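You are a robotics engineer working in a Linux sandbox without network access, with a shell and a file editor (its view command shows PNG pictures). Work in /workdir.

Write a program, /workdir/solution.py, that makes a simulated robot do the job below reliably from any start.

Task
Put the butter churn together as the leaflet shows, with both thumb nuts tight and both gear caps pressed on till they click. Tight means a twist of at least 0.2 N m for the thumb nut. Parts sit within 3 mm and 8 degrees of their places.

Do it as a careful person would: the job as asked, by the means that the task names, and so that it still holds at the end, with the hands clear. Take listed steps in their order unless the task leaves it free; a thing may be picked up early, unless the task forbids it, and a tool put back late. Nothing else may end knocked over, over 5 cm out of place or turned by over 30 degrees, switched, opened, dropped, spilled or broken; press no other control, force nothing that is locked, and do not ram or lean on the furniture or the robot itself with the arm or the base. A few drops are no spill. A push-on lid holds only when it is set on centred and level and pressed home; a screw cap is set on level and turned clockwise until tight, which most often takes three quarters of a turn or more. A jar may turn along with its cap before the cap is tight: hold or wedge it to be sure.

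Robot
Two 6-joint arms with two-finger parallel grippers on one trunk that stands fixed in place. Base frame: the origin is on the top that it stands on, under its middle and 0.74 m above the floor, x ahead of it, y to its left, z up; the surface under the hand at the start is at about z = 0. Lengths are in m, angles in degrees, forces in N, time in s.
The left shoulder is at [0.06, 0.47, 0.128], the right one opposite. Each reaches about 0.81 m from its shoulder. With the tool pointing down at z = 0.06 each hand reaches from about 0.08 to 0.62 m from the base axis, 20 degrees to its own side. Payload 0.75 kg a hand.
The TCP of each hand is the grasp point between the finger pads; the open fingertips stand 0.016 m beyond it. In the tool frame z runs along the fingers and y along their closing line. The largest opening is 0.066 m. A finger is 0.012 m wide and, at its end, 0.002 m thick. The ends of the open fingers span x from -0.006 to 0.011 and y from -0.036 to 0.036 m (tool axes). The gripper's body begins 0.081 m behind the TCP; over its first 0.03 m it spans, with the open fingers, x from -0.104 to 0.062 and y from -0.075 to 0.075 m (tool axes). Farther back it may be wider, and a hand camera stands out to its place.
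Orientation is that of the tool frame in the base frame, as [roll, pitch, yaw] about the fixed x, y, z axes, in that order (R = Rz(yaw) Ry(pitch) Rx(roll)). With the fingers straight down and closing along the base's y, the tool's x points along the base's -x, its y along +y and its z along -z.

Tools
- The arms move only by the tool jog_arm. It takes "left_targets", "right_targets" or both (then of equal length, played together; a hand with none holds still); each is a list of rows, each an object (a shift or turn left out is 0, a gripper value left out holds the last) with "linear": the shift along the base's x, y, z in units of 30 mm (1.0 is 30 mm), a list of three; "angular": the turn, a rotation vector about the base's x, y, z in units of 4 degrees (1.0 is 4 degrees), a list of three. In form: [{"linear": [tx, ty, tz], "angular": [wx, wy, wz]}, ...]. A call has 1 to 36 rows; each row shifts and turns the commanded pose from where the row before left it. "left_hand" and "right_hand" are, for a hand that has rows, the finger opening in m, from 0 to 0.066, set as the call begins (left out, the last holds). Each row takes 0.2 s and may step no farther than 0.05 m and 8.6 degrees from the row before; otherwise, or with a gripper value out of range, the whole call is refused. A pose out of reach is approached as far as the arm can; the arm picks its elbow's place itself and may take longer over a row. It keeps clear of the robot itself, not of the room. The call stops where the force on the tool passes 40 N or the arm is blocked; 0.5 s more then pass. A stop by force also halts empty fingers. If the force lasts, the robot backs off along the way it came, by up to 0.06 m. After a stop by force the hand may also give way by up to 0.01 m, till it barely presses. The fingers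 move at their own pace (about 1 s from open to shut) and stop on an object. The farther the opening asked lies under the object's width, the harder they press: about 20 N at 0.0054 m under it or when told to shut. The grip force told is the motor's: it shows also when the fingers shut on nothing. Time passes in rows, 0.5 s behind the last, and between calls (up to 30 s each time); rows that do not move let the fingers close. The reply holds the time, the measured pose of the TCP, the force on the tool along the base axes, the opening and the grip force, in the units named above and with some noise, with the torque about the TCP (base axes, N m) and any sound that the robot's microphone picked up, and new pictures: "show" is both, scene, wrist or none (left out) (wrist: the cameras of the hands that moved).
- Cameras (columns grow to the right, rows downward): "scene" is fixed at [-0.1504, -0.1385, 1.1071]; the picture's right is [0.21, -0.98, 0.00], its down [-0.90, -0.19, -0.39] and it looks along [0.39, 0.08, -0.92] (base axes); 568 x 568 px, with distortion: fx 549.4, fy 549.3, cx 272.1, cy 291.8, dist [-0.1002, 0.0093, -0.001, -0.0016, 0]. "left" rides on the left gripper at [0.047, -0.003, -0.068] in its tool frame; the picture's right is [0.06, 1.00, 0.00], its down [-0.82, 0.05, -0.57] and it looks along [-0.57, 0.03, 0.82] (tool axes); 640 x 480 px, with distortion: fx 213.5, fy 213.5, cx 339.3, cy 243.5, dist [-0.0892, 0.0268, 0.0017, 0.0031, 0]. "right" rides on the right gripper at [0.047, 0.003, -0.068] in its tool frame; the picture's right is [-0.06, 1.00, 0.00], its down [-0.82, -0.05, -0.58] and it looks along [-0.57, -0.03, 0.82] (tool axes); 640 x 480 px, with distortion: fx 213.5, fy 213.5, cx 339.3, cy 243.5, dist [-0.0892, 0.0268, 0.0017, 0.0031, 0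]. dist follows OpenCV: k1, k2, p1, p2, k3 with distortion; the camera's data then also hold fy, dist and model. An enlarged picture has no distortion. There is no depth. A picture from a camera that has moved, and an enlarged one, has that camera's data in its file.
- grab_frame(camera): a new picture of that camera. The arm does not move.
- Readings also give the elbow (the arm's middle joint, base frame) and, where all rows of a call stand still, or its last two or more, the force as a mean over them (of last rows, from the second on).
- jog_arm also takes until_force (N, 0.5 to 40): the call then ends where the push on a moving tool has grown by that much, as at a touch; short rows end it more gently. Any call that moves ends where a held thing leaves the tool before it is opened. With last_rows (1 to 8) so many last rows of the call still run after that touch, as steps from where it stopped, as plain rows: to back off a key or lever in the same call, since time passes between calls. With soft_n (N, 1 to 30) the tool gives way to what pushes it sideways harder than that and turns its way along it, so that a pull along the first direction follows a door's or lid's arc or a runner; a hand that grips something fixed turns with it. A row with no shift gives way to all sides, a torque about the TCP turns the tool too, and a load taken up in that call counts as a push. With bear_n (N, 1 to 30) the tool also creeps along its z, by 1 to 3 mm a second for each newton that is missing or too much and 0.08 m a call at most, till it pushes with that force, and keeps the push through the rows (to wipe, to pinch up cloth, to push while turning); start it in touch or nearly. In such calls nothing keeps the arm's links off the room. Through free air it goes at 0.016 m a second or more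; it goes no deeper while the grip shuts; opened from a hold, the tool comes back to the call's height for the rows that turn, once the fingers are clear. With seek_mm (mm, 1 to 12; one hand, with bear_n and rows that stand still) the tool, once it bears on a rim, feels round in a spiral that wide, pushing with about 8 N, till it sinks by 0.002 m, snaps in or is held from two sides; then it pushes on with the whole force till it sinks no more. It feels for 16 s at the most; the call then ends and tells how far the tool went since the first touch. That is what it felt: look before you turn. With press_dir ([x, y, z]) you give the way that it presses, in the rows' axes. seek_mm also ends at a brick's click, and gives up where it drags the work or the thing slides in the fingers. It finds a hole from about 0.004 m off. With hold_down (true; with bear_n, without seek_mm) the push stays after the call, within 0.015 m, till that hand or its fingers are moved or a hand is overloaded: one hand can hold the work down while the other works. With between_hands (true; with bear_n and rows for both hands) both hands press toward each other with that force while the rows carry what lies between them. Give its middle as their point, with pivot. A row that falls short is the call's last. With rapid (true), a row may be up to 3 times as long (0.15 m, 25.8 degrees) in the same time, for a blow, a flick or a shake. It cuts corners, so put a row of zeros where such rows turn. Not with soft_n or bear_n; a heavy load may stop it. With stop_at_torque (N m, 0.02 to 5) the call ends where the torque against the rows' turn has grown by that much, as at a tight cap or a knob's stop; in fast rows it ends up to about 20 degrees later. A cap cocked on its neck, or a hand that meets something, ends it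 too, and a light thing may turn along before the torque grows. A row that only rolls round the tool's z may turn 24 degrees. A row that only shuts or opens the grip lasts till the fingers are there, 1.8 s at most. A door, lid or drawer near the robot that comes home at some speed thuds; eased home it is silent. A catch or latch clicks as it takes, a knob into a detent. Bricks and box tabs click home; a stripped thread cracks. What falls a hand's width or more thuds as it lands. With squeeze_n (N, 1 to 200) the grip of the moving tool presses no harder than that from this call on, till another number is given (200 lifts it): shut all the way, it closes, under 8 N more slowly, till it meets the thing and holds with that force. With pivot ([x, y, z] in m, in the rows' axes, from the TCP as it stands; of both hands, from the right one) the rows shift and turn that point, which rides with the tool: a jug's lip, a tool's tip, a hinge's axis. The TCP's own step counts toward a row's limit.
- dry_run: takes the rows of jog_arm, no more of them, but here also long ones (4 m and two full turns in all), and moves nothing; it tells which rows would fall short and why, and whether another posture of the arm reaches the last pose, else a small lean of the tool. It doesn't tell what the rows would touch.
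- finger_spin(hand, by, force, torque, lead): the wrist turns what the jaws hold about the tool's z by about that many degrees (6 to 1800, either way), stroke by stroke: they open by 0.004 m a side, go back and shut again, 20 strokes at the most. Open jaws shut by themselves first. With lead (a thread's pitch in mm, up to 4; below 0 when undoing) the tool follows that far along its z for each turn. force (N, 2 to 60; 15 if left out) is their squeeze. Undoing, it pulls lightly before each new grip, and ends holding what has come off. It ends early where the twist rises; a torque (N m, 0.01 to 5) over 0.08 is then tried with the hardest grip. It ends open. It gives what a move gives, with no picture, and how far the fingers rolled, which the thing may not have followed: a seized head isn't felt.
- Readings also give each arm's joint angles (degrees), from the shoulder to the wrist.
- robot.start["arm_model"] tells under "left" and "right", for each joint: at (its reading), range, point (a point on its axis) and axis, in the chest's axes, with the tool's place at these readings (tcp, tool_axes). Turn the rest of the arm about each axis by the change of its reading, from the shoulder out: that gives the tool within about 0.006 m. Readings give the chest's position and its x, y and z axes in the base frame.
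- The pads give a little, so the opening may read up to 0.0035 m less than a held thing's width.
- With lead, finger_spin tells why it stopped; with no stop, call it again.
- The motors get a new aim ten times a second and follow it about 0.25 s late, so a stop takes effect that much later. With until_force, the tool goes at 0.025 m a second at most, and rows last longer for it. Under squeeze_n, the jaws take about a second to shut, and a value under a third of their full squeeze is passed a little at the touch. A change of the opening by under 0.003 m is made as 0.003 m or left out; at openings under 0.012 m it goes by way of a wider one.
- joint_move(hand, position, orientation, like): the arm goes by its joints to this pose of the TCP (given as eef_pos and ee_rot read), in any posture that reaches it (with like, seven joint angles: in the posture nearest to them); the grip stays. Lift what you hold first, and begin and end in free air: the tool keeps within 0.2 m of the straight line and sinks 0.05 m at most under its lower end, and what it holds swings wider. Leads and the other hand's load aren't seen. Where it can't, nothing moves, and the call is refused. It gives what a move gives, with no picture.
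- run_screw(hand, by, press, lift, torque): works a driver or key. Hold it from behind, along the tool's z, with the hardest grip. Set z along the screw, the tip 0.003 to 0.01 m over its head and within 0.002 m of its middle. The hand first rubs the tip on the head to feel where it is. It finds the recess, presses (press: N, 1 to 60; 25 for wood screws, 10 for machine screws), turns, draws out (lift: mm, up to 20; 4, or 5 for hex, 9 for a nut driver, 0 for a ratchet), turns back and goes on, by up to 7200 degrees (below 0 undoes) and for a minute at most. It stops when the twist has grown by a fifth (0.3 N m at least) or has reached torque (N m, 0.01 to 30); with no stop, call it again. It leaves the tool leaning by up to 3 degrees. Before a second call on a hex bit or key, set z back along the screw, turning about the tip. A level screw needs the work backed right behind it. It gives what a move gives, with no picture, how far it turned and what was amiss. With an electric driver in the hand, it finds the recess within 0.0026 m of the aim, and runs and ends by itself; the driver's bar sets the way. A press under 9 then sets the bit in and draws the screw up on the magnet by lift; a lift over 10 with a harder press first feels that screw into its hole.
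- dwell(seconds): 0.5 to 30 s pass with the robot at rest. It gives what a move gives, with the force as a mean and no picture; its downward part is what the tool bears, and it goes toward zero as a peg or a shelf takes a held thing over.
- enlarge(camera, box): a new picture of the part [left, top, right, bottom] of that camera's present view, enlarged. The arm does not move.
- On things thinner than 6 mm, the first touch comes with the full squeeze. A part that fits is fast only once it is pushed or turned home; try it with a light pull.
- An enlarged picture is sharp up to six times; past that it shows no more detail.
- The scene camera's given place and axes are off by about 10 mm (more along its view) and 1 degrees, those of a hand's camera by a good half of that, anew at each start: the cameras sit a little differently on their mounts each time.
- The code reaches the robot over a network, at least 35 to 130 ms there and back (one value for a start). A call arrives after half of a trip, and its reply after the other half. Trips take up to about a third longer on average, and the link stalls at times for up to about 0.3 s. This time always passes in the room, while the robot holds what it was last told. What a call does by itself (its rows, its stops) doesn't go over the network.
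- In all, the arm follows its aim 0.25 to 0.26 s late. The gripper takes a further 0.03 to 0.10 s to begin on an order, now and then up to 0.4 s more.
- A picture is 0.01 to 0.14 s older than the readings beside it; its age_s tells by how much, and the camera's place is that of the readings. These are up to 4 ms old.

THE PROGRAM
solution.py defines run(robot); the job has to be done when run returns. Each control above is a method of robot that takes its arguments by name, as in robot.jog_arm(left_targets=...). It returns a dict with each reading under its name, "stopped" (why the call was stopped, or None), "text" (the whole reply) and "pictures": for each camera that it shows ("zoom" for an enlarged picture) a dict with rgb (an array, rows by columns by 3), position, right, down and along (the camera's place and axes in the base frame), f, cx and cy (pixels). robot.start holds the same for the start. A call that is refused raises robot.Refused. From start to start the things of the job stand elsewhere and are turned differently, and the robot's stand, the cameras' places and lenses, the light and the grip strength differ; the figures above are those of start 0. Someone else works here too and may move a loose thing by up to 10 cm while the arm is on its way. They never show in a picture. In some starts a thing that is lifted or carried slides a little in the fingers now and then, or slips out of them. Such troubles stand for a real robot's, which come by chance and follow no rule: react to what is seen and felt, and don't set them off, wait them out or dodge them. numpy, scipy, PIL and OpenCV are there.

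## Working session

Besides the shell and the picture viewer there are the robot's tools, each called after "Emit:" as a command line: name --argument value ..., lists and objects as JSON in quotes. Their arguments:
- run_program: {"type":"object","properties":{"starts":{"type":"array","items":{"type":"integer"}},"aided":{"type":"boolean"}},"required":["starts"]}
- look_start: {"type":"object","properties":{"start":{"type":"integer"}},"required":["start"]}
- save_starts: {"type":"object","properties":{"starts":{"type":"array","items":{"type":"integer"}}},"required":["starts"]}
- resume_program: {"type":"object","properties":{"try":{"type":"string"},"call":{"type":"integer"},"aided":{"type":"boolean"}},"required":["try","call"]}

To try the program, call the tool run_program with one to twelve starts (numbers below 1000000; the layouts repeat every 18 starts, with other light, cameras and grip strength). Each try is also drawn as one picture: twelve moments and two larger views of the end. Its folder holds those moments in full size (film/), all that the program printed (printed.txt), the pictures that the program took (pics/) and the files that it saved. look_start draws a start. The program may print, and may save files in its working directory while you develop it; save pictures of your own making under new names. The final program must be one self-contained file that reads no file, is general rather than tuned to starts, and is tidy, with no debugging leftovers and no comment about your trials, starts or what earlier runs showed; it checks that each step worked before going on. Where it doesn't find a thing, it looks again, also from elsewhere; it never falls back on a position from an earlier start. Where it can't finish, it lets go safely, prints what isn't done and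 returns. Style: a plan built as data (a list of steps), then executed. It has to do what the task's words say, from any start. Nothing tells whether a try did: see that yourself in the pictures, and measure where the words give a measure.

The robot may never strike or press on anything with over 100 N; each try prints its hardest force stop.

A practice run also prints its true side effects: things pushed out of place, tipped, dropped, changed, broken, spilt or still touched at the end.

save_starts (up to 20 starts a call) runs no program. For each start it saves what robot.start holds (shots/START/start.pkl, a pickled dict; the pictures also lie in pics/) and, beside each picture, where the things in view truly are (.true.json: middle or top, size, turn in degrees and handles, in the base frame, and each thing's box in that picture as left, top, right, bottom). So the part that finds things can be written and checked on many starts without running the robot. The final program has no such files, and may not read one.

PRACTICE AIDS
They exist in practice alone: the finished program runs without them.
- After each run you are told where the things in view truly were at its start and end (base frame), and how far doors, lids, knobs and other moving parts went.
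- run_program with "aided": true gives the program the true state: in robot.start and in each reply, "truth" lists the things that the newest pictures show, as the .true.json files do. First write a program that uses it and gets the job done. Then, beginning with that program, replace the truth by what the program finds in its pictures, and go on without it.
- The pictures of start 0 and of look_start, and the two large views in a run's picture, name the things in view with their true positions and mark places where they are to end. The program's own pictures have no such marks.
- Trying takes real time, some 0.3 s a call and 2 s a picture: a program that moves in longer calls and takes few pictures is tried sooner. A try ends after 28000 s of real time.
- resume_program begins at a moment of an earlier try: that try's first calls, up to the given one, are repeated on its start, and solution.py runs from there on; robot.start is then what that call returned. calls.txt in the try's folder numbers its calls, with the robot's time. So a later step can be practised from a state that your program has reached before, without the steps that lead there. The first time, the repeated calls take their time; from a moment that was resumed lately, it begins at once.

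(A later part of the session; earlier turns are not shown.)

```bash
cd /workdir && cat src/72_search.py src/75_ways.py; cat dev/harness.py dev/watch.py dev/full.py dev/short.py; ls dev tools
```

```text
# ---------------------------------------------------------------- searching the table

LOOKOUTS = ((280, 620, 15), (300, 470, 0), (190, 310, 0), (330, 290, 45), (350, 100, -10), (200, 90, -50),
            (250, 260, -80))
LEFT_LIMIT = 535
HUES = {  # redness and blueness as compared with the table's, and their spread
    "red": (1.09, 0.05, 0.3), "green": (-0.85, -0.43, 0.3), "blue": (-0.46, 0.75, 0.25), "brass": (0.02, -0.5, 0.18),
    "white": (-0.14, 0.28, 0.1), "table": (0.03, 0.02, 0.13), "drab": (0.03, 0.02, 0.35),
}


def look_around(scene):
    """A round of pictures from both hands; each round is taken from somewhat other places."""
    dx, dy = polar(25 * (scene.surveys > 0), 137.5 * scene.surveys)
    swivel = 15 * ((scene.surveys + 1) % 3 - 1)
    scene.surveys += 1
    views = []
    for arm in scene.arms:
        scene.park(arm)
    for arm, side in zip(scene.arms, (1, -1)):
        for x, y, azimuth in LOOKOUTS:
            if arm.mount_score < 0.8:
                locate_camera(arm)
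            scene.travel(arm, upright((x + dx, min(side * y + dy, LEFT_LIMIT), 255), side * azimuth + swivel), 66)
            views.append(arm.survey_picture())
    return views


def tones(scene, views):
    """For each view an image of redness, blueness and brightness, as compared with the table's."""
    sides = [place[1, 3] for place in scene.boards.values()]
    table = Map((100, min(sides) - 150), (460, max(sides) + 150), 8)
    bare = scene.ground(np.dstack([table.points, table.points[..., :1]])) == 0
    mixer = np.float32([[1, 0, 1 / 3], [-1, -1, 1 / 3], [0, 1, 1 / 3]])
    images = [np.log(view.image.blurred(0.6) + 8) @ mixer for view in views]
    samples = {arm: [] for arm in scene.arms}
    for view, image in zip(views, images):
        flat, seen = table.sample(view, image, 0)
        samples[view.arm].append(flat[seen & bare])
    medians = {arm: np.median(np.vstack(found), 0) for arm, found in samples.items()}
    return [image - medians[view.arm] for view, image in zip(views, images)]


def on_feet(scene, points, margin):
    feet = [(arm.linkage.shoulder, 100) for arm in scene.arms] + [(0 * Z, 60)]
    return np.any([np.linalg.norm(points[..., :2] - foot[:2], axis=-1) < radius + margin for foot, radius in feet], 0)


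class Chart(Map):
    """What a round of pictures shows at one height, seen from above: how much each spot has each
    hue and, as "wood", how much it stands out from its ground."""

    def __init__(self, scene, views, images, low, high, height):
        super().__init__(low, high, 2)
        self.height = height
        self.ground = scene.ground(np.dstack([self.points, self.points[..., :1]])).astype(np.float32)
        plain = cv2.morphologyEx(self.ground, cv2.MORPH_GRADIENT, np.ones((9, 9))) == 0
        self.cues, total = dict.fromkeys([*HUES, "wood"], 0), 0.02
        for view, image in zip(views, images):
            flat, seen = self.sample(view, image, height)
            redness, blueness, light = np.moveaxis(flat, 2, 0)
            aslant = np.sum((self.points - view.eye[:2]) ** 2, 2, dtype=np.float32) / (view.eye[2] - height) ** 2
            weight = seen / (1 + aslant) ** 3
            total += weight
            for hue, (red, blue, spread) in HUES.items():
                self.cues[hue] += weight * np.exp(-((redness - red) ** 2 + (blueness - blue) ** 2) / (2 * spread ** 2))
            board = self.ground == BOARD_HEIGHT
            for region in (seen & board, seen & ~board):
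                light = light - region * (np.median(light[region]) if region.any() else 0)
            level = cv2.medianBlur(np.clip(128 + 100 * light * seen, 0, 255).astype(np.uint8), 35) / 100 - 1.28
            self.cues["wood"] += weight * np.where(plain, np.clip(np.abs(light - level) / 0.22 - 0.25, 0, 1), 0.15)
        self.cues = {name: np.float32(cue / total) for name, cue in self.cues.items()}
        self.cues["foreign"], dyed = (np.float32(1 - 0.02 / total - self.cues[hue]) for hue in ("table", "drab"))
        self.cues["brass"] += 0.4 * self.cues["white"]
        busy = ((dyed > 0.5) | (self.cues["wood"] > 0.5) & (self.ground == 0)) & ~on_feet(scene, self.points, 15)
        self.cloth = np.uint8(busy)
        for operation, size in ((cv2.MORPH_CLOSE, 13), (cv2.MORPH_OPEN, 21)):
            disc = cv2.getStructuringElement(cv2.MORPH_ELLIPSE, (size, size))
            self.cloth = cv2.morphologyEx(self.cloth, operation, disc)

    def match(self, cue, shape, reach):
        """How much more of the cue lies where the shape is 1 than where it is -1, for each spot."""
        stencil = self.stencil(shape, reach)
        stencil = np.where(stencil > 0, 1 / np.sum(stencil > 0), stencil / np.sum(stencil < 0))
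        return cv2.filter2D(self.cues[cue], -1, stencil, borderType=cv2.BORDER_CONSTANT)

    def hints(self, kind):
        """Score, middle and turn of the spots that look like a part of that kind."""
        lying = [turn(Z, spin) @ turn(Y, 90) for spin in range(0, 180, 9)]
        turns = {PADDLE: spins(kind), SHAFT: lying}.get(kind, [np.eye(4)])

        def outline(axes, points):
            below = np.c_[points.reshape(-1, 2), np.full(points[..., 0].size, -100)]
            inside = kind.shape.hides(apply(inverse(axes), below) + kind.middle, 1e6 * axes[2, :3])
            inside = inside.reshape(points.shape[:2])
            away = cv2.distanceTransform(np.uint8(~inside), cv2.DIST_L2, 3) * self.pitch
            return inside - 1.0 * ((away > 5) & (away < 16))

        scores = np.array([self.match(kind.hue, partial(outline, axes), int(kind.size) + 16) for axes in turns])
        best = scores.max(0)
        cells = np.argwhere((best == cv2.dilate(best, np.ones((13, 13)))) & (best > 0.1))
        on_ground = self.ground + (5 if kind is SHAFT else kind.height / 2)
        heights = on_ground if self.height < 20 else np.full_like(best, self.height)
        return [(best[i, j], np.r_[self.points[i, j], heights[i, j]], turns[scores[:, i, j].argmax()])
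                for i, j in cells]


def nearest_views(views, point, count=3):
    seeing = [view for view in views if view.shows(np.array([point]))[0]] or views
    return sorted(seeing, key=lambda view: np.linalg.norm(view.eye - point))[:count]


def find_stand(scene, views):
    """The stand is looked for where it was or, at first, between the boards."""
    if scene.fitted():
        guesses = [scene.fitted(STAND)[0].place @ turn(Z, spin) for spin in range(-30, 31, 6)]
    else:
        middle = np.mean([place[:3, 3] for place in scene.boards.values()], 0)
        guesses = [pose(middle) @ turn(Z, spin) for spin in range(-132, -45, 6)]
        scene.things.insert(0, Thing(STAND, guesses[0], fitted=True))
    near, shape, starts = nearest_views(views, guesses[0][:3, 3], 6), churn_shape(scene), []
    for view in near:
        slid = sorted((hit for guess in guesses for hit in slide(view, shape, guess, 130)), key=lambda hit: -hit[0])
        for _, place in slid[:3]:
            x, y, _ = view.on_level(view.project(apply(place, 20 * Z)), 20)
            starts.append(shift(x, y) @ pose(axes=place))
    starts.append(guesses[len(guesses) // 2])
    found = best_fit(near[:5], shape, starts, firmness(15, 1, 0.1, 5), 0, reaches=(10, 6, 4, 3, 2))
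    if found.score < 0.25:
        raise Lost("the stand is not to be seen")
    move_churn(scene, found.place)


def find_leaflet(chart):
    """The place of the middle of the leaflet's foot."""
    def foot(spin, points):
        ahead, aside = np.moveaxis(points @ turn(Z, spin)[:2, :2], -1, 0)
        behind, before = (ahead > 4) & (ahead < 40), (ahead < -4) & (ahead > -40)
        within, beside = np.abs(aside) < 205, np.abs(np.abs(aside) - 270) < 50
        return (behind & within) - 1.0 * (before & within | behind & beside)

    turns = range(-15, 16, 3)
    scores = np.array([chart.match("foreign", partial(foot, spin), 330) for spin in turns])
    scores *= chart.points[..., 0] > 400
    spin, *cell = np.unravel_index(scores.argmax(), scores.shape)
    return shift(*chart.points[tuple(cell)] - [4, 0]) @ turn(Z, turns[spin])


def out_of_bounds(scene, leaflet, points):
    """Which points lie on the robot's feet or behind the leaflet's foot."""
    ahead, aside, _ = apply(inverse(leaflet), points).T
    return (ahead > 0) & (np.abs(aside) < 260) | on_feet(scene, points, 5)


def find_clutter(scene, chart, leaflet):
    """Balls for the leaflet and for other large things that have no part in the job."""
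    heights = np.minimum(3 * chart.pitch * cv2.distanceTransform(chart.cloth, cv2.DIST_L2, 3), 55)[::5, ::5]
    points = np.dstack([chart.points[::5, ::5], heights - 5])[heights > 0]
    keep = ~out_of_bounds(scene, leaflet, points)
    for thing in scene.things:
        keep &= np.linalg.norm((points - thing.middle)[:, :2], axis=1) > thing.kind.size + 25
    return np.vstack([placed(leaflet, LEAFLET_BALLS), np.c_[points[keep], np.full(keep.sum(), 5)]])


def find_parts(scene, views, charts, leaflet, wanted):
    """Puts a thing into the scene for each of the kinds, at its likeliest spot."""
    stand = scene.fitted(STAND)[0]
    cloth = cv2.blur(np.float32(charts[0].cloth), (35, 35))

    def explains(other, kind, middle):
        similar = kind.hue in (other.kind.hue, "wood") or {kind, other.kind} <= {*LOOKALIKES, WHEEL}
        reach = 8 if other.fitted and middle[2] > 20 else other.kind.radius + 8
        return similar and np.linalg.norm(other.middle - middle) < reach

    def credit(kind, score, middle):
        taken = any(explains(other, kind, middle) for other in scene.things)
        bearing = kind is BUSHING and middle[2] < 110 and np.linalg.norm((middle - stand.middle)[:2]) < 62
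        if taken or bearing or out_of_bounds(scene, leaflet, middle):
            return 0
        cell = tuple(np.clip((middle[:2] - charts[0].low) / charts[0].pitch, 0, np.array(cloth.shape) - 1).astype(int))
        amid_cloth = cloth[cell] ** 2 * (kind not in (LID, WHEEL) and middle[2] < 25)
        return score * 0.3 ** (scene.letdowns(kind, middle) + 3 * amid_cloth + (middle[2] > 25) / 3)

    def sightings(kind):
        hints = [hint for chart in (charts if kind.hue != "wood" else charts[:1]) for hint in chart.hints(kind)]
        if kind is SHAFT:
            hints.append((1, apply(scene.boards["dasher board"], (*HOLDER, HOLDER_FLOOR)) + kind.middle, np.eye(4)))
        rated = sorted(((credit(kind, *hint[:2]), *hint[1:]) for hint in hints), key=lambda hint: -hint[0])
        for rating, middle, axes in [hint for hint in rated[:7] if hint[0] > 0.05 * rated[0][0]]:
            turns = [axes, axes @ turn(Y, 180)] if axes[2, 2] < 0.5 else [axes] if kind is PADDLE else spins(kind)
            guesses = [pose(middle) @ axes @ pose(-kind.middle) for axes in turns]
            found = best_fit(nearest_views(views, middle), kind.shape, guesses, firmness(5, 3, 3, 6), 8, reaches=FAR)
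            yield np.log(found.score * rating + 1e-6), Thing(kind, found.place)

    def worth(choice):
        things = [thing for _, thing in choice if thing]
        clashes = sum(np.linalg.norm(a.middle - b.middle) < a.kind.radius + 4 for a, b in combinations(things, 2))
        return sum(value for value, _ in choice) - 100 * clashes

    for group in ((LID,), (WHEEL,), (CAP,), (SPACER,), LOOKALIKES, (SHAFT,), (PADDLE,)):
        seen = {kind: [*sightings(kind), (-20, None)] for kind in group if kind in wanted}
        choice = max(product(*(seen[kind] for kind in wanted if kind in group)), key=worth)
        scene.things += [thing for _, thing in choice if thing]


def study(scene, views, wanted):
    find_stand(scene, views)
    scene.things = [thing for thing in scene.things if thing.fitted or thing in scene.seated.values()]
    images = tones(scene, views)
    middle = scene.fitted(STAND)[0].middle[:2]
    charts = [Chart(scene, views, images, (10, -830), (640, 830), 15)]
    if scene.surveys > 1:
        for height in (32, 60, 85, 110, 135, 155):
            charts.append(Chart(scene, views, images, middle - 130, middle + 130, height))
    leaflet = find_leaflet(charts[0])
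    find_parts(scene, views, charts, leaflet, wanted)
    scene.clutter = find_clutter(scene, charts[0], leaflet)
    return charts, leaflet


def survey(scene, wanted):
    """Looks over the whole table for the boards, the stand, the leaflet and the wanted kinds of parts."""
    views = look_around(scene)
    boards, score = calibrate(scene.arms, views)
    if score < 0.3:
        raise Lost("the boards are not to be seen")
    scene.boards = boards
    study(scene, views, wanted)


# ---------------------------------------------------------------- choosing arm and grip

LEANS = (0, 10, -10, 20, -20, 30, -30, 40, -40, 50, -50, 60, -60, 75, -75, 90, -90, 110, -110, 135, -135)
STEEPEST = 56


@dataclass
class Way:
    """How a part is to be carried: `grip` is its pose in the tool frame, `end` where it is let go.
    That is its seat if the way is `direct`, or else a spot where it can be taken anew."""

    cost: float = np.inf
    arm: Arm = None
    grip: np.ndarray = None
    jaws: float = 0.0
    end: np.ndarray = None
    direct: bool = False


def slant(tool):
    return angle_between(tool[:3, 2], -Z)


def laid(kind, spot, axes):
    """The part with those axes, resting on that spot."""
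    x, y, _ = apply(axes, kind.middle)
    return pose(spot) @ shift(-x, -y, -apply(axes, kind.hull.corners)[:, 2].min()) @ axes


class Planner:
    """Weighs the ways to take a part and to put it somewhere."""

    def __init__(self, scene, thing):
        self.scene, self.thing, self.kind = scene, thing, thing.kind
        self.obstacles = scene.obstacles(thing)
        self.known = {}

    def strain(self, arm, tool, rise, jaws):
        """What it costs to come down to that pose from `rise` mm above: little where the arm is far
        from its limits and from all obstacles."""
        key = (arm.name, rise, jaws, *np.round(tool[:3] * [20, 20, 20, 1]).ravel())
            tools = tool, shift(z=rise) @ tool
            slack = min(map(arm.slack, tools))
            body = min(self.scene.body_room(arm, end, self.obstacles) for end in tools) if slack > 2 else 0
            tips = self.scene.room(fingers(round(jaws)), tool, self.obstacles) if body > 3 else -np.inf
            self.known[key] = np.inf if tips < -1.5 else (
                25 / (slack - 1.5) + 30 / (body - 2) + 3 / max(tips, 0.8) + 10 * max(0.8 - tips, 0)
                + np.abs(arm.angles(tool)[[3, 5]]) @ [1 / 60, 1 / 120] + (slant(tool) / 20) ** 2)

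    def best_pose(self, tools, rise, jaws):
        """The arm that gets to one of those poses most easily, and that pose."""
        options = [(self.strain(arm, tool, rise, jaws) + gap(arm.tool, tool) / 150, arm, tool)
                   for arm, tool in product(self.scene.arms, tools)]
        for cost, arm, tool in sorted(options, key=lambda option: option[0])[:20]:
            if cost < np.inf and arm.reaches(tool):
< truncated lines 290-336 >
...turn best

    def spots(self, seat):
        """Bare places on the table or a board, those best for a change of grip first."""
        scene, radius = self.scene, max(self.kind.radius, self.kind.height / 2)
        sides = [place[1, 3] for place in scene.boards.values()]
        points = Map((120, min(sides) - 60), (420, max(sides) + 60), 15).points.reshape(-1, 2)
        points = np.c_[points, scene.ground(np.c_[points, 0 * points[:, 0]])]
        girth = self.obstacles[:, 3] + np.clip(self.obstacles[:, 2] - 30, 0, 100) * 0.4
        free = np.array([np.min(np.linalg.norm(self.obstacles[:, :2] - point[:2], axis=1) - girth) for point in points])

        def effort(place, extra):
            """How far an arm has to reach out to serve both each of the points and that place."""
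            shoulders = np.array([arm.linkage.shoulder[:2] for arm in scene.arms])
            to_points = np.linalg.norm(points[:, None, :2] - shoulders, axis=2)
            to_place = np.linalg.norm(place[:2] - shoulders, axis=1) + extra
            return np.maximum(to_points, np.maximum(to_place, 520)).min(1)

        rating = (effort(self.thing.middle, 0) + 2 * effort(seat[:3, 3], 30)
                  - np.minimum(free - radius, 45) + 0.05 * np.linalg.norm(points - self.thing.middle, axis=1))
        rating[(free < radius + 14) | (points[:, 2] > BOARD_HEIGHT)] = np.inf
        while np.isfinite(rating.min()):
            spot = points[rating.argmin()]
            rating[np.linalg.norm(points - spot, axis=1) < 40] = np.inf
            yield spot

    def rests(self, spot, seat):
        """How the part may wait on that spot, the best way first: turned as on its seat, or lying
        with its top toward the nearer shoulder, from where a hand can stand it up."""
        standing, lying = turn(Z, heading(seat)), swing(Z, self.scene.homeward(spot))
        if self.kind is SHAFT:
            return [lying]
        return [standing, lying] if self.thing.tilt > 35 else [standing]

    def ends_on(self, spot, rest, grip):
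        """Ways to set the part down so that it comes to that rest; it may be tipped a little as it
        is let go, and turned otherwise."""
        kind, closing, lying = self.kind, inverse(grip)[:3, 1], rest[2, 2] < 0.5
        tips = (0, 14, -14) if lying and kind is not SHAFT else (0, 14, -14, 28, -28)
        for angle, tip in product((90, -90) if lying else (0,), tips):
            if slant(turn(closing, angle + tip) @ inverse(grip)) < STEEPEST:
                for spin in range(0, 360, 15):
                    settled = turn(Z, spin) @ turn(closing, angle)
                    askew = twist(settled, rest) if kind.period == 360 else angle_between(settled[:3, 2], rest[:3, 2])
                    if askew < 40 or kind is SHAFT or not lying:
                        yield (tip / 10) ** 2 + (askew / 30) ** 2, laid(kind, spot, settled @ turn(closing, tip)), 30

    def ends_anyhow(self, spot, seat, grip):
        """Ways to be rid of the part on that spot: at a rest if the grip allows it, or else as it hangs."""
        for rest in self.rests(spot, seat):
            yield from self.ends_on(spot, rest, grip)
        for azimuth in range(0, 360, 30):
            yield 40, laid(self.kind, spot, pose(axes=upright(spot, azimuth) @ grip)), 30

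    def plan(self, seat):
        """The best way to the seat, or to a rest from which the remainder is easier."""
        start, place = self.thing.place, seat.place(self.scene)
        best = self.best_way(start, lambda grip: seat.ends(place))
        best.direct, total = True, best.cost
        for spot in islice(self.spots(place), 4 if best.cost > 18 else 0):
            ends_for, remainder = lambda grip: seat.ends(place), 0
            for rest in self.rests(spot, place):
                onward = self.best_way(laid(self.kind, spot, rest), ends_for, total - remainder - 13)
                if not onward.arm:
                    break
                ends_for, remainder = partial(self.ends_on, spot, rest), remainder + onward.cost + 8
                first = self.best_way(start, ends_for, total - remainder)
                if first.arm:
                    best, total = first, first.cost + remainder
        return best
import pickle, os, sys, time
np.set_printoptions(precision=2,suppress=True,linewidth=200)
START=int(os.getcwd().split('start')[-1].split('_')[0]) if 'start' in os.getcwd() else -1
DEG=np.array([1,1,1,57.3,57.3,57.3])
class Dev: calls=0; clock=0; n=0; truth={}; shots=[]; base=0
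_log=open('log.txt','w',buffering=1) if START>=0 else sys.stdout
_print=print
def log(*a): _print(f'[{Dev.calls} {Dev.clock:.0f}s]',*a,file=_log)
class Proxy:
    def __init__(s,robot): s.r=robot; s.start=robot.start; s.Refused=robot.Refused; s.seen(robot.start)
    def seen(s,r):
        if 'clock' in r: Dev.clock=r['clock']
        if 'left_grip_force' in r: Dev.last=r
        if r.get('truth'): Dev.truth=r['truth']
    def __getattr__(s,name):
        def call(**k):
            Dev.calls+=1; r=getattr(s.r,name)(**k); s.seen(r)
            extra=[l for l in r['text'].split('\n') if not l.startswith(('clock','left_','right_','chest','truth')) and 'allow a turn' not in l and 'stops so far' not in l and l]
            if 'torque grew' not in (r['stopped'] or '') and (r['stopped'] or (extra and name not in ('enlarge','grab_frame','dry_run'))): log('  >>',name,r['stopped'],' | '.join(extra)[:200])
            return r
        return call
def draw(view,items,screens=(),k=1):
    im=np.ascontiguousarray(view.image.rgb[...,::-1]).copy()
    for j,(shape,place) in enumerate(items):
        t=Trace(view,shape,place,screens,limit=400)
        for p,c in zip(t.pixels,t.contour): cv2.circle(im,tuple((p*16).astype(int).tolist()),14,[(0,255,0),(255,0,255),(255,255,0)][j%3] if c else (0,255,255),-1,cv2.LINE_AA,4)
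    return im
def snap(tag,view,items=(),screens=()):
    if START<0: return
    os.makedirs('dbg',exist_ok=True); Dev.n+=1; im=draw(view,items,screens); name=f'{Dev.n:03d}_{Dev.calls}_{tag}'.replace(' ','-')
    cv2.putText(im,name,(3,18),0,0.6,(0,0,0),3); cv2.putText(im,name,(3,18),0,0.6,(255,255,255),1); cv2.imwrite(f'dbg/{name}.jpg',im)
    pic=dict(png=cv2.imencode('.png',view.image.rgb)[1],f=view.focal[0],fy=view.focal[1],cx=view.centre[0],cy=view.centre[1],dist=view.distortion)
    arm=getattr(view,'arm',None)
    pickle.dump(dict(tag=tag,pic=pic,frame=view.frame,tool=getattr(view,'tool',None),opening=arm.opening if arm else None,places=[p for _,p in items]),open(f'dbg/{name}.pkl','wb'))
def scene_snap(robot,tag,point,radius=60):
    v=View(robot.start['pictures']['scene']) if 'scene' in robot.start.get('pictures',{}) else View(robot.grab_frame(camera='scene')['pictures']['scene'])
    c=v.project(point); h=max(radius*v.scale(point),45); c=np.clip(c,h,567-h)
    snap(tag,View(robot.enlarge(camera='scene',box=np.r_[c-h,c+h].astype(int).tolist())['pictures']['zoom']))
SEATS=[s.seat for s in PLAN]; FULL=list(PLAN)
KINDS={k.name:k for k in list(globals().values()) if isinstance(k,Kind)}
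class Packer(pickle.Pickler):
    def persistent_id(s,o):
        if isinstance(o,Kind): return 'K'+o.name
        if isinstance(o,Proxy): return 'R'
        if isinstance(o,Seat): return 'S%d'%SEATS.index(o)
        if isinstance(o,type) and o.__name__ in globals() and globals()[o.__name__] is o and o.__module__==Thing.__module__: return 'C'+o.__name__
def checkpoint(scene,tag):
    Packer(open(f'state_{tag}.pkl','wb')).dump((scene,Dev.calls)); log('CHECKPOINT',tag,'call',Dev.calls)
def restore(robot,path):
    class U(pickle.Unpickler):
        def persistent_load(s,k): return robot if k=='R' else KINDS[k[1:]] if k[0]=='K' else SEATS[int(k[1:])] if k[0]=='S' else globals()[k[1:]]
    scene,Dev.calls=U(open(path,"rb")).load()
    return scene
NAMES={'dasher shaft':SHAFT,'churn paddle':PADDLE,'paddle spacer':SPACER,'churn lid':LID,'thumb nut':NUT,'shaft bushing':BUSHING,'crank wheel':WHEEL,'small gear':GEAR,'gear cap':CAP}
def true_place(t): return shift(*(1e3*np.array(t['centre'][:2])),1e3*t['foot_top_z'][0])@turn(Z,t['yaw'])
def _wrap(name,after,before=None):
    f=globals()[name]
    def g(*a,**k):
        if before: before(*a,**k)
        t=time.process_time(); r=f(*a,**k); after(r,time.process_time()-t,*a,**k); return r
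    globals()[name]=g
def _nm(shape): return next((k.name for k in KINDS.values() if k.shape is shape),'churn')
Dev.fits=[]
def _bf(r,t,views,shape,guesses,prior,reach,screens=(),reaches=None):
    who=sys._getframe(2).f_code.co_name
    if who!='find_pose': Dev.fits.append((r,views,shape,screens,guesses[0]))
    if who in ('measure_churn','measure_fitted','pinch_nut','find_stand'):
        who=who.replace('measure_','')
        log(f'  fit {who} {_nm(shape)} s={r.score:.2f} n={r.count:.0f} d=',(difference(guesses[0],r.place)*DEG).round(1),'at',r.place[:3,3].round(1),f'yaw {heading(r.place):.0f} tilt {angle_between(r.place[:3,2],Z):.1f}')
        for v in views[:3]: snap(f'{who} {_nm(shape)}',v,[(shape,r.place)],screens)
_wrap('best_fit',_bf)
_wrap('find_pose',lambda r,t,views,kind,guesses,reach,screens: Dev.fits.append((r,views,kind.shape,screens,guesses[0])))
_wrap('square_up',lambda r,t,scene,arm: log('  SQUARE load yaw %.1f'%wrapped(heading(arm.tool@arm.load.grip)-heading(scene.things[0].place),90),'F',arm.force),lambda scene,arm: log('  square? shaft %.1f load %.1f'%tuple(wrapped(heading(p)-heading(scene.things[0].place),90) for p in (scene.fitted(SHAFT)[0].place,arm.tool@arm.load.grip))))
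def truth_of(kind,point):
    c=[t for t in Dev.truth or [] if NAMES.get(t['name']) is kind]
    if not c: return ''
    t=min(c,key=lambda t:np.linalg.norm(1e3*np.array(t['centre'])-point)); return f"TRUE {(1e3*np.array(t['centre'])).round()} foot {1e3*t['foot_top_z'][0]:.0f} yaw {t['yaw']:.0f} tilt {t['tilt']}"
def _guard(name,report):
    f=globals()[name]
    def g(*a,**k):
        Dev.fits=[]; t=time.process_time()
        try: return f(*a,**k)
        finally:
            if Dev.fits: report(time.process_time()-t,*a,**k)
    globals()[name]=g
def _best(kind,tag,t,more=''):
    own=[f for f in Dev.fits if f[2] is kind.shape]; r,views,shape,screens,_=max(own,key=lambda f:merit(f[0])); mid=apply(r.place,kind.middle)
    rest=' '.join(f'{_nm(f[2])[-4:]}:{f[0].score:.2f}' for f in Dev.fits)
    log(f'  {tag} {kind.name} s={r.score:.2f} n={r.count:.0f} d=',(difference(own[0][4],r.place)*DEG).round(1),'mid',mid.round(1),f'yaw {heading(r.place):.0f} tilt {angle_between(r.place[:3,2],Z):.0f}',more,truth_of(kind,mid),f'[{rest}] {t:.1f}s')
    for v in views: snap(f'{tag} {kind.name}',v,[(shape,r.place)],screens)
_guard('measure_loose',lambda t,scene,arm,thing,base:_best(thing.kind,'loose',t))
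_guard('measure_load',lambda t,arm:arm.load and _best(arm.load.kind,'load',t,f'open {arm.opening:.1f} grip {Dev.last[arm.name+"_grip_force"]}'))
def state(arm,goal): return 'off',(arm.tool[:3,3]-goal[:3,3]).round(1),'F',arm.force,'rot',(np.degrees(rotation_vector(arm.tool[:3,:3]@goal[:3,:3].T))).round(1),'open %.1f'%arm.opening
def way_text(w,thing):
    if w.arm is None: return 'none'
    t=thing.place@inverse(w.grip); e=w.end@inverse(w.grip)
    return f'{"" if w.direct else "FERRY "}{w.arm.name} cost {w.cost:.1f} jaws {w.jaws:.0f} pick az {heading(t@turn(Y,180)):.0f} slant {slant(t):.0f} slack {w.arm.slack(t):.0f} | end az {heading(e@turn(Y,180)):.0f} slant {slant(e):.0f} slack {w.arm.slack(e):.0f} at {w.end[:3,3].round()}'
def _meth(cls,name,after):
    f=getattr(cls,name)
    def g(s,*a,**k):
        n=Dev.calls; t=time.process_time(); r=f(s,*a,**k); Dev.dt=time.process_time()-t; after(s,r,Dev.calls-n,*a,**k); return r
    setattr(cls,name,g)
_meth(Planner,'plan',lambda s,r,n,seat: log('  WAY',s.kind.name,s.thing.middle.round(),way_text(r,s.thing),'%.1fs'%Dev.dt))
_meth(Descent,'approach',lambda s,r,n,h,w: log(f'  approach {h:.1f} in {n}:',*state(s.arm,s.goal)))
_meth(Descent,'sink',lambda s,r,n,h,*a,**k: log(f'  sink {h:.1f} {r} in {n}:',*state(s.arm,s.goal),'behind %.1f'%s.behind))
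_meth(Descent,'wiggle',lambda s,r,n,p,d: log(f'  WIGGLE {d}:',*state(s.arm,s.goal),'behind %.1f'%s.behind))
_meth(Descent,'step',lambda s,r,n,d,*a: getattr(Dev,'verbose',0) and log(f'     {d:.1f}',*state(s.arm,s.goal),'behind %.1f'%s.behind))
_meth(Arm,'settle',lambda s,r,n,goal,w: log(f'  settle in {n}:',*state(s,goal)))
_meth(Arm,'roll',lambda s,r,n,deg,*a,**k: deg>0 and log(f'  stroke {deg:.0f} asked {k.get("stop_at_torque")} stopped {r} spin {s.spin:.0f} F',s.force,'T',Dev.last[s.name+'_wrist_torque'],'open %.1f'%s.opening,Dev.last[s.name+"_grip_force"],truth_of(NUT,s.tool[:3,3])))
_meth(Arm,'hold',lambda s,r,n,rows,**k: 'bear_n' in k and log('  bear',k['bear_n'],s.tool[:3,3].round(1),'F',s.force))
_wrap('inspect',lambda r,t,scene,arm,seat,thing: log(f'  INSPECT {thing.kind.name} height {r:.1f} miss',(thing.place[:3,3]-seat.place(scene)[:3,3]).round(1),truth_of(thing.kind,thing.middle),truth_of(STAND,thing.middle)))
_wrap('locate_camera',lambda r,t,arm: log('  fingers',arm.name,round(arm.mount_score,2)))
_wrap('calibrate',lambda r,t,arms,views: log('  calib %.2f'%r[1],[a.offsets.round(1) for a in arms],'%.0fs'%t))
def _st(r,t,scene,views,wanted):
    log('  things',' | '.join(f'{th.kind.name[-5:]} {th.middle.round()}' for th in scene.things),'%.0fs'%t)
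    if START>=0:
        q=r[0][0].cues; c=r[0][0]; im=np.dstack([q['blue']+q['white'],q['green']+q['white']+q['brass']*.7,q['red']+q['white']+q['brass']])+q['wood'][...,None]*.5; im=np.clip(im*255,0,255).astype(np.uint8)
        for th in scene.things: cv2.circle(im,tuple(int(x) for x in ((th.middle[:2]-c.low)/c.pitch)[::-1]),int(th.kind.radius/2)+4,(0,255,255),1)
        cv2.imwrite(f'chart{scene.surveys}.png',im[::-1,::-1])
def _st0(scene,views,wanted):
    if START>=0: Packer(open(f'survey{scene.surveys}.pkl','wb')).dump((scene,[(copy_view(v)) for v in views],wanted))
def copy_view(v): return v
_wrap('study',_st,_st0)
def _action(i,step):
    f=step.action
    def g(scene,seat):
        log(f'STEP {i} {step.words}'); f(scene,seat)
        if START>=0: checkpoint(scene,str(i))
    step.action=g
for _i,_s in enumerate(PLAN): _action(_i,_s)
def print(*a):
    log('##',*a)
    if a[0].startswith('not done'): Dev.nd=getattr(Dev,'nd',0)+1
    if not a[0].startswith('done') and getattr(Dev,'nd',0)<2: _print(f'{Dev.clock:.0f}s',*a)
NAMES['churn stand']=STAND
_run=run
def run(robot):
    import traceback
    try: _run(Proxy(robot))
    except Exception as e: log(traceback.format_exc()); _print('CRASH',repr(e))
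    _print('end',Dev.clock,'s',Dev.calls,'calls')
SETBACKS_FOR_A_STEP, SETBACKS_IN_ALL = 3, 6
dev:
base0.py
common.py
e1.py
e10.py
e2.py
e3.py
e4.py
e5.py
e6.py
e7.py
e8.py
e9.py
full.py
harness.py
parts.py
short.py
watch.py

tools:
b1.py
build.py
bundle.py
churn.py
det.py
dropped.py
ed.py
fake.py
fing.py
lg.sh
lib.py
liddim.py
loose.py
mock.py
models0.py
mont.py
pairs.py
par.sh
plans.py
plot.py
raw.py
replay.py
standdim.py
surv.py
tilted.py
```

```bash
cd /workdir && cat dev/watch.py | head -30; cat runs/030_start18/printed.txt | cut -c1-400; grep -n "stroke\|STEP\|settle\|pinch_nut" runs/030_start18/log.txt | cut -c1-260 | sed -n 1,90p
```

```text
def _wrap(name,after,before=None):
    f=globals()[name]
    def g(*a,**k):
        if before: before(*a,**k)
        t=time.process_time(); r=f(*a,**k); after(r,time.process_time()-t,*a,**k); return r
    globals()[name]=g
def _nm(shape): return next((k.name for k in KINDS.values() if k.shape is shape),'churn')
Dev.fits=[]
def _bf(r,t,views,shape,guesses,prior,reach,screens=(),reaches=None):
    who=sys._getframe(2).f_code.co_name
    if who!='find_pose': Dev.fits.append((r,views,shape,screens,guesses[0]))
    if who in ('measure_churn','measure_fitted','pinch_nut','find_stand'):
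        who=who.replace('measure_','')
        log(f'  fit {who} {_nm(shape)} s={r.score:.2f} n={r.count:.0f} d=',(difference(guesses[0],r.place)*DEG).round(1),'at',r.place[:3,3].round(1),f'yaw {heading(r.place):.0f} tilt {angle_between(r.place[:3,2],Z):.1f}')
        for v in views[:3]: snap(f'{who} {_nm(shape)}',v,[(shape,r.place)],screens)
_wrap('best_fit',_bf)
_wrap('find_pose',lambda r,t,views,kind,guesses,reach,screens: Dev.fits.append((r,views,kind.shape,screens,guesses[0])))
_wrap('square_up',lambda r,t,scene,arm: log('  SQUARE load yaw %.1f'%wrapped(heading(arm.tool@arm.load.grip)-heading(scene.things[0].place),90),'F',arm.force),lambda scene,arm: log('  square? shaft %.1f load %.1f'%tuple(wrapped(heading(p)-heading(scene.things[0].place),90) for p in (scene.fitted(SHAFT)[0].place,arm.tool@arm.load.grip))))
def truth_of(kind,point):
    c=[t for t in Dev.truth or [] if NAMES.get(t['name']) is kind]
    if not c: return ''
    t=min(c,key=lambda t:np.linalg.norm(1e3*np.array(t['centre'])-point)); return f"TRUE {(1e3*np.array(t['centre'])).round()} foot {1e3*t['foot_top_z'][0]:.0f} yaw {t['yaw']:.0f} tilt {t['tilt']}"
def _guard(name,report):
    f=globals()[name]
    def g(*a,**k):
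        Dev.fits=[]; t=time.process_time()
        try: return f(*a,**k)
        finally:
            if Dev.fits: report(time.process_time()-t,*a,**k)
    globals()[name]=g
end 1479.2 s 1240 calls
6:[33 38s] STEP 0 stand the shaft in the jar's bearing
25:[107 146s] STEP 1 slide a paddle onto the shaft
46:[181 219s] STEP 2 slide the spacer onto the shaft
65:[250 297s] STEP 3 slide the other paddle onto the shaft
86:[330 370s] STEP 4 set the lid onto the posts
105:[405 459s] STEP 5 set a thumb nut onto the left post
123:[456 527s] STEP 6 tighten the left thumb nut
129:[476 558s]   fit pinch_nut thumb nut s=0.72 n=97 d= [ 0.7  0.1 -0.1 -0.1 -0.1  0.4] at [258.7  79.3 132.9] yaw 69 tilt 0.1
130:[477 559s]   settle in 1: off [-0.5 -0.8  0. ] F [0.4 0.6 0.3] rot [-0.6  0.2  0.3] open 38.9
131:[479 568s]   stroke 332 asked 0.15 stopped False spin 166 F [-1.8  1.3  6.7] T [0.2, -0.01, 0.08] open 24.8 33.2 TRUE [256.  79. 138.] foot 131 yaw -46 tilt 0
132:[483 574s]   fit pinch_nut thumb nut s=0.69 n=97 d= [  0.5  -0.   -0.7  -0.1  -0.1 -10.3] at [258.9  79.8 132.2] yaw 58 tilt 0.2
133:[490 579s]   settle in 7: off [-0.7  0.4 -0.2] F [ 0.2  0.6 -1.2] rot [ 0.2  0.1 -0.1] open 38.8
134:[492 589s]   stroke 331 asked 0.15 stopped False spin 165 F [-0.3  2.8  0. ] T [0.17, -0.05, 0.07] open 24.9 33.0 TRUE [261.  84. 137.] foot 130 yaw -11 tilt 0
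135:[496 594s]   fit pinch_nut thumb nut s=0.72 n=93 d= [ 6.7 -1.8 -1.1 -0.1 -0.1 -9. ] at [264.   84.6 131. ] yaw 49 tilt 0.1
136:[499 597s]   settle in 3: off [ 0.4 -0.9 -0.3] F [ 1.1 -1.8  0.1] rot [-0.3  0.1 -0.1] open 38.9
137:[501 606s]   stroke 330 asked 0.15 stopped False spin 166 F [-0.2  1.4  0.5] T [0.24, -0.1, 0.03] open 24.8 32.9 TRUE [262.  88. 136.] foot 129 yaw 26 tilt 0
138:[505 611s]   fit pinch_nut thumb nut s=0.68 n=98 d= [ 3.7  1.4 -0.7 -0.1 -0.1 -8.2] at [265.4  88.3 130.4] yaw 41 tilt 0.2
139:[509 615s]   settle in 4: off [ 0.5 -0.1  0.1] F [ 0.8 -1.6  0. ] rot [ 0.3 -0.  -0.2] open 38.8
140:[511 624s]   stroke 331 asked 0.15 stopped False spin 166 F [-0.7 -0.7 -0.4] T [0.21, -0.1, 0.03] open 24.8 33.5 TRUE [263.  91. 135.] foot 128 yaw 62 tilt 0
141:[515 629s]   fit pinch_nut thumb nut s=0.66 n=97 d= [ 2.6  1.9 -1.1 -0.1 -0.1  5.2] at [266.2  91.5 129.3] yaw 47 tilt 0.1
142:[519 633s]   settle in 4: off [-0.6  0.9 -0.6] F [-1.6 -0.6 -0.1] rot [-0.1 -0.2 -0.1] open 38.8
143:[521 642s]   stroke 331 asked 0.15 stopped False spin 166 F [-1.   6.5  1.4] T [0.09, -0.06, 0.07] open 24.9 32.9 TRUE [271.  96. 135.] foot 128 yaw 99 tilt 0
144:[525 647s]   fit pinch_nut thumb nut s=0.73 n=82 d= [ 9.1 -1.5 -0.8 -0.  -0.1  1. ] at [273.6  97.  128.5] yaw 48 tilt 0.1
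145:[534 654s]   settle in 9: off [ 0.1 -0.4 -2.4] F [-1.7  2.7 -1.5] rot [ 0.4 -0.1 -0.1] open 38.9
146:[536 663s]   stroke 330 asked 0.15 stopped False spin 165 F [-1.5  2.4 -0.6] T [0.12, -0.07, 0.1] open 24.8 32.9 TRUE [271.  97. 134.] foot 127 yaw 138 tilt 0
147:[540 669s]   fit pinch_nut thumb nut s=0.66 n=97 d= [ 0.9 -0.6 -0.9 -0.1 -0.1  0.8] at [274.6  97.3 127.6] yaw 48 tilt 0.2
148:[548 675s]   settle in 8: off [ 0.1 -0.5  0.6] F [ 1.  -0.3  0.1] rot [-0.3 -0.2  0. ] open 38.8
149:[550 682s]   stroke 331 asked 0.15 stopped True spin 78 F [ 0.4 -0.2 -3. ] T [-0.04, 0.01, -0.22] open 24.8 32.9 TRUE [271.  97. 133.] foot 126 yaw -101 tilt 0
150:[554 687s]   fit pinch_nut thumb nut s=0.68 n=97 d= [-0.1  0.1 -0.6 -0.1 -0.1  1. ] at [274.4  97.3 126.9] yaw 49 tilt 0.1
151:[563 695s]   settle in 9: off [ 0.9 -0.1  2.1] F [-0.4  0.2 -0.7] rot [-0.2 -0.   0.1] open 38.8
152:[565 700s]   stroke 36 asked 0.28 stopped True spin -154 F [ 0.1 -0.8  0.3] T [0.01, 0.01, -0.05] open 25.3 32.7 TRUE [272.  97. 133.] foot 126 yaw -112 tilt 0
153:[569 703s]   fit pinch_nut thumb nut s=0.67 n=97 d= [ 0.2  0.  -0.1 -0.1 -0.1  3.7] at [274.5  97.5 126.9] yaw 53 tilt 0.1
154:[574 707s]   settle in 5: off [ 0.1 -0.1 -0.2] F [-0.1 -0.1  0.3] rot [-0.1 -0.1 -0.3] open 38.3
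155:[576 710s]   stroke 36 asked 0.28 stopped True spin -161 F [-0.5  0.5 -2.1] T [-0.04, -0.06, -0.13] open 24.8 32.6 TRUE [272.  97. 133.] foot 126 yaw -112 tilt 0
156:[580 712s]   fit pinch_nut thumb nut s=0.68 n=97 d= [-0.2  0.2  0.  -0.1 -0.1 -0.2] at [274.3  97.5 126.9] yaw 53 tilt 0.1
157:[584 716s]   settle in 4: off [0.4 0.1 0.3] F [0.5 0.2 1.5] rot [-0.1  0.   0.2] open 38.8
158:[586 722s]   stroke 36 asked None stopped False spin -131 F [ 1.  -3.4  2.7] T [-0.01, 0.08, 0.08] open 25.1 32.9 TRUE [272.  98. 133.] foot 126 yaw -121 tilt 0
159:[590 725s]   fit pinch_nut thumb nut s=0.69 n=97 d= [ 1.3  0.8 -0.  -0.1 -0.1 -8.6] at [274.4  99.  126.9] yaw 44 tilt 0.1
160:[598 731s]   settle in 8: off [ 0.3 -0.1  0.1] F [ 1.1 -1.1  0.2] rot [-0.1 -0.1 -0.1] open 38.1
161:[600 737s]   stroke 36 asked None stopped False spin -129 F [ 0.5 -3.3  0. ] T [0.01, 0.09, 0.07] open 25.0 32.8 TRUE [271. 100. 133.] foot 126 yaw -122 tilt 0
167:[607 742s] STEP 7 set the other thumb nut onto the right post
185:[707 804s] STEP 8 tighten the right thumb nut
188:[718 821s]   fit pinch_nut thumb nut s=0.79 n=97 d= [-0.7 -0.6  0.6 -0.  -0.3 -0. ] at [282.6 -56.8 134. ] yaw -147 tilt 0.3
189:[726 827s]   settle in 8: off [0.  0.3 0.4] F [-0.9  0.2 -0.9] rot [ 0.1 -0.  -0.3] open 38.4
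190:[728 836s]   stroke 331 asked 0.15 stopped False spin 166 F [-0.6 -0.4 -0.4] T [-0.12, -0.05, 0.01] open 25.9 32.7 TRUE [279. -56. 138.] foot 131 yaw -87 tilt 0
191:[732 842s]   fit pinch_nut thumb nut s=0.77 n=97 d= [-0.2  0.6 -0.8 -0.  -0.3 -0.2] at [283.1 -57.2 133.2] yaw -147 tilt 0.3
192:[737 846s]   settle in 5: off [ 0.2 -0.1  0.5] F [-1.  -1.5  0.3] rot [ 0.3 -0.2  0.1] open 38.9
193:[739 855s]   stroke 331 asked 0.15 stopped False spin 166 F [-0.7 -1.   5.9] T [-0.15, 0.1, 0.07] open 25.9 33.0 TRUE [279. -56. 137.] foot 130 yaw -58 tilt 0
194:[743 861s]   fit pinch_nut thumb nut s=0.78 n=98 d= [-0.4 -0.5 -0.7 -0.  -0.2 -1.6] at [283.2 -56.6 132.5] yaw -149 tilt 0.3
195:[745 863s]   settle in 2: off [0.7 0.1 0.3] F [-0.6 -0.7 -0.5] rot [ 0.1 -0.   0.2] open 38.8
196:[747 872s]   stroke 332 asked 0.15 stopped False spin 165 F [-0.9 -2.3  0.6] T [0.0, 0.17, 0.06] open 24.9 33.2 TRUE [279. -56. 136.] foot 129 yaw -31 tilt 0
197:[751 877s]   fit pinch_nut thumb nut s=0.75 n=98 d= [ 0.   0.3 -1.1 -0.  -0.2 -2.5] at [283.3 -56.8 131.4] yaw -151 tilt 0.2
198:[758 883s]   settle in 7: off [0.5 0.1 0.3] F [-0.2 -0.3 -1.2] rot [ 0.  -0.  -0.1] open 38.9
199:[760 892s]   stroke 331 asked 0.15 stopped False spin 165 F [-0.6 -1.3  1.1] T [-0.11, 0.06, 0.09] open 24.8 33.6 TRUE [278. -57. 136.] foot 129 yaw 0 tilt 0
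200:[764 898s]   fit pinch_nut thumb nut s=0.75 n=98 d= [ 1.7 -0.1 -1.  -0.  -0.2  1.2] at [281.7 -57.5 130.4] yaw -150 tilt 0.2
201:[769 902s]   settle in 5: off [-1.2 -0.3 -0.7] F [ 0.3 -0.4 -0.8] rot [-0.3 -0.   0. ] open 38.8
202:[771 911s]   stroke 331 asked 0.15 stopped False spin 165 F [-1.1 -2.7 -3.4] T [-0.02, -0.13, 0.07] open 24.8 32.6 TRUE [277. -57. 135.] foot 128 yaw 36 tilt 0
203:[775 917s]   fit pinch_nut thumb nut s=0.75 n=98 d= [ 1.5 -0.1 -1.  -0.  -0.2  5.9] at [280.4 -58.2 129.3] yaw -144 tilt 0.2
204:[782 922s]   settle in 7: off [0.1 0.7 0. ] F [ 0.6  0.3 -1.6] rot [ 0.3 -0.  -0.3] open 38.8
205:[784 931s]   stroke 330 asked 0.15 stopped False spin 165 F [-0.7 -2.3 -2.8] T [0.02, -0.13, 0.09] open 24.8 33.1 TRUE [275. -58. 134.] foot 127 yaw 72 tilt 0
206:[788 937s]   fit pinch_nut thumb nut s=0.74 n=97 d= [ 1.8 -0.5 -0.5 -0.  -0.2 -9.4] at [278.7 -58.8 128.9] yaw -153 tilt 0.2
207:[797 944s]   settle in 9: off [0.7 1.7 1.3] F [1.  1.  0.4] rot [ 0.6 -0.2 -0.1] open 38.8
208:[799 954s]   stroke 331 asked 0.15 stopped True spin 97 F [-1.3  0.2  0.1] T [0.07, 0.06, -0.21] open 24.8 32.9 TRUE [276. -58. 133.] foot 126 yaw 178 tilt 0
209:[803 959s]   fit pinch_nut thumb nut s=0.73 n=97 d= [-0.9  0.5 -0.8 -0.  -0.2  1.1] at [279.7 -58.8 128.1] yaw -152 tilt 0.2
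210:[808 963s]   settle in 5: off [ 0.6  0.6 -0.5] F [-0.4 -1.1  1. ] rot [ 0.1 -0.   0. ] open 38.8
211:[810 974s]   stroke 36 asked 0.28 stopped True spin -134 F [-0.1  0.2 -3.8] T [-0.05, -0.06, -0.09] open 24.9 32.9 TRUE [276. -58. 133.] foot 126 yaw 162 tilt 0
212:[814 977s]   fit pinch_nut thumb nut s=0.73 n=98 d= [-0.2  0.1 -0.1 -0.1 -0.2 -0.6] at [279.9 -58.9 128. ] yaw -153 tilt 0.2
213:[822 983s]   settle in 8: off [-0.2 -0.  -1. ] F [-0.5 -0.5 -0.9] rot [-0.2 -0.1  0. ] open 38.9
214:[824 991s]   stroke 36 asked 0.28 stopped True spin -130 F [-0.3 -0.8  3.4] T [-0.08, 0.07, -0.08] open 25.0 33.3 TRUE [275. -58. 133.] foot 126 yaw 158 tilt 0
215:[828 994s]   fit pinch_nut thumb nut s=0.73 n=98 d= [ 0.8 -0.3 -0.1 -0.1 -0.2 10.8] at [279.1 -59.  127.9] yaw -142 tilt 0.2
216:[837 1001s]   settle in 9: off [ 0.1  0.2 -0.6] F [ 0.7  2.6 -1.3] rot [-0.1  0.  -0.3] open 38.9
217:[839 1007s]   stroke 36 asked None stopped False spin -130 F [ 4.9  3.2 -0.3] T [0.02, -0.02, 0.09] open 14.0 32.8 TRUE [268. -61. 133.] foot 126 yaw 155 tilt 0
218:[843 1011s]   fit pinch_nut thumb nut s=0.71 n=97 d= [ 7.4 -2.2  0.1 -0.1 -0.1 -3.3] at [271.9 -61.8 128. ] yaw -145 tilt 0.1
219:[847 1014s]   settle in 4: off [-0.8 -0.3  0.4] F [ 0.  -0.4  0.2] rot [ 0.  -0.   0.3] open 38.0
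220:[849 1020s]   stroke 36 asked None stopped False spin -129 F [1.5 1.4 0.4] T [-0.03, 0.05, 0.28] open 24.5 32.8 TRUE [263. -62. 133.] foot 126 yaw 150 tilt 0
226:[856 1026s] STEP 9 slide the bushing into the lid
245:[915 1096s] STEP 10 set the small gear onto the shaft
266:[999 1172s] STEP 11 set the crank wheel onto the lid's axle
285:[1069 1249s] STEP 12 set a gear cap onto the shaft
305:[1135 1330s] STEP 13 press the shaft's cap home
315:[1162 1364s] STEP 14 set the other gear cap onto the axle
334:[1215 1439s] STEP 15 press the axle's cap home
```

```bash
cd /workdir && sed -n 52,104p src/75_ways.py; cat dev/parts.py; cat tools/build.py
```

```text
    def best_pose(self, tools, rise, jaws):
        """The arm that gets to one of those poses most easily, and that pose."""
        options = [(self.strain(arm, tool, rise, jaws) + gap(arm.tool, tool) / 150, arm, tool)
                   for arm, tool in product(self.scene.arms, tools)]
        for cost, arm, tool in sorted(options, key=lambda option: option[0])[:20]:
            if cost < np.inf and arm.reaches(tool):
                return arm, tool
        raise Setback(f"no hand gets to the {self.kind.name}")

    def best_end(self, arm, grip, ends):
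        """The cheapest of the ends, which come as cost, place and height of the approach."""
        back = inverse(grip)
        options = [(cost + self.strain(arm, end @ back, rise, self.kind.width + 8), end) for cost, end, rise in ends
                   if slant(end @ back) < STEEPEST or self.kind is SHAFT]
        return min(options, key=lambda option: option[0], default=(np.inf, None))

    def holds(self, start):
        """The tool poses that pinch the part in that place, each with a cost for how it leans against
        the part's axis. The fingertips are kept off the ground, and off what a tilted part leans on."""
        kind = self.kind
        tips = np.vstack(finger_points(FINGER_EDGE[1:4], kind.width))
        tilted = start is self.thing.place and self.thing.tilt > 8
        offsets = [(0, 0), (3, 0), (-2, 0), (0, 2.5), (3, 2.5)] if tilted else [(0, 0)]
        for lean, azimuth, (along, up) in product(LEANS, kind.azimuths, offsets):
            point = kind.grip + (along + 3 * np.sin(np.radians(abs(lean))) * (abs(lean) < 60)) * Z
            point[2] = point[2] if abs(lean) <= 90 else kind.height - point[2]
            tool = start @ upright(point, azimuth, lean) @ pose(-PAD)
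            if slant(tool) < STEEPEST and (abs(lean) > 45 or not along and not up):
                corners = apply(tool, tips)
                lift = max(up, 1.2 - np.min(corners[:, 2] - self.scene.ground(corners)))
                if lift < apply(start, point)[2] - corners[:, 2].min() - 2.3:
                    yield min(abs(lean) / 20, 3) ** 2 + 2 * (lean < 0) + abs(along) / 2 + up, shift(z=lift) @ tool

    def best_way(self, start, ends_for, limit=np.inf):
        """The cheapest way from that place to one of the ends that a grip allows."""
        scene, kind, best = self.scene, self.kind, Way(limit)
        own = placed(start, kind.balls)
        holds = sorted(self.holds(start), key=lambda hold: hold[0] + (slant(hold[1]) / 20) ** 2)
        for (cost, tool), arm in product(holds, scene.arms):
            if start is self.thing.place:
                cost += 2 * (self.thing.seen_by not in (arm, None)) + scene.doubt(kind, arm, tool)
            if cost + (slant(tool) / 20) ** 2 + 3 > best.cost:
                continue
            strain, jaws = min((self.strain(arm, tool, 40, kind.width + play) + 30 / play, kind.width + play)
                               for play in (16, 9))
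            clears = (scene.room(fingers(round(jaws)), shift(z=up) @ tool, own) > 0.8 for up in (0, 6, 14))
            if cost + strain + 2 < best.cost and all(clears):
                grip = inverse(tool) @ start
                last, end = self.best_end(arm, grip, ends_for(grip))
                total = cost + strain + last
                if total < best.cost and all(map(arm.reaches, (tool, shift(z=40) @ tool, end @ inverse(grip)))):

# shortened plans by start
def shorten(steps):
    PLAN[:]=[FULL[i] for i in steps]
_survey=survey
def survey(scene,wanted):
    _survey(scene,[seat.kind for seat in set(SEATS)-set(scene.seated)])

A=[0,4,9,10,11,12,13,14,15]; B=[4,5,6,7,8]
shorten({12:A,0:[0,4,5,6]+A[2:],8:A,15:A,4:B,7:B,3:B,5:B,1:[0,1,2,4,9,10],2:[0,1,4,9,10,12,13],14:[0,4,9,10,11],16:[0,1,2,3,4]}[START])
import sys,glob
parts=[open(f).read() for f in sorted(glob.glob('/workdir/src/*.py'))]
for f in sys.argv[1:]: parts.append('\n\n'+open(f).read())
open('/workdir/solution.py','w').write(''.join(parts))
compile(''.join(parts),'solution.py','exec'); print('built',sum(p.count('\n') for p in parts),'lines')
```

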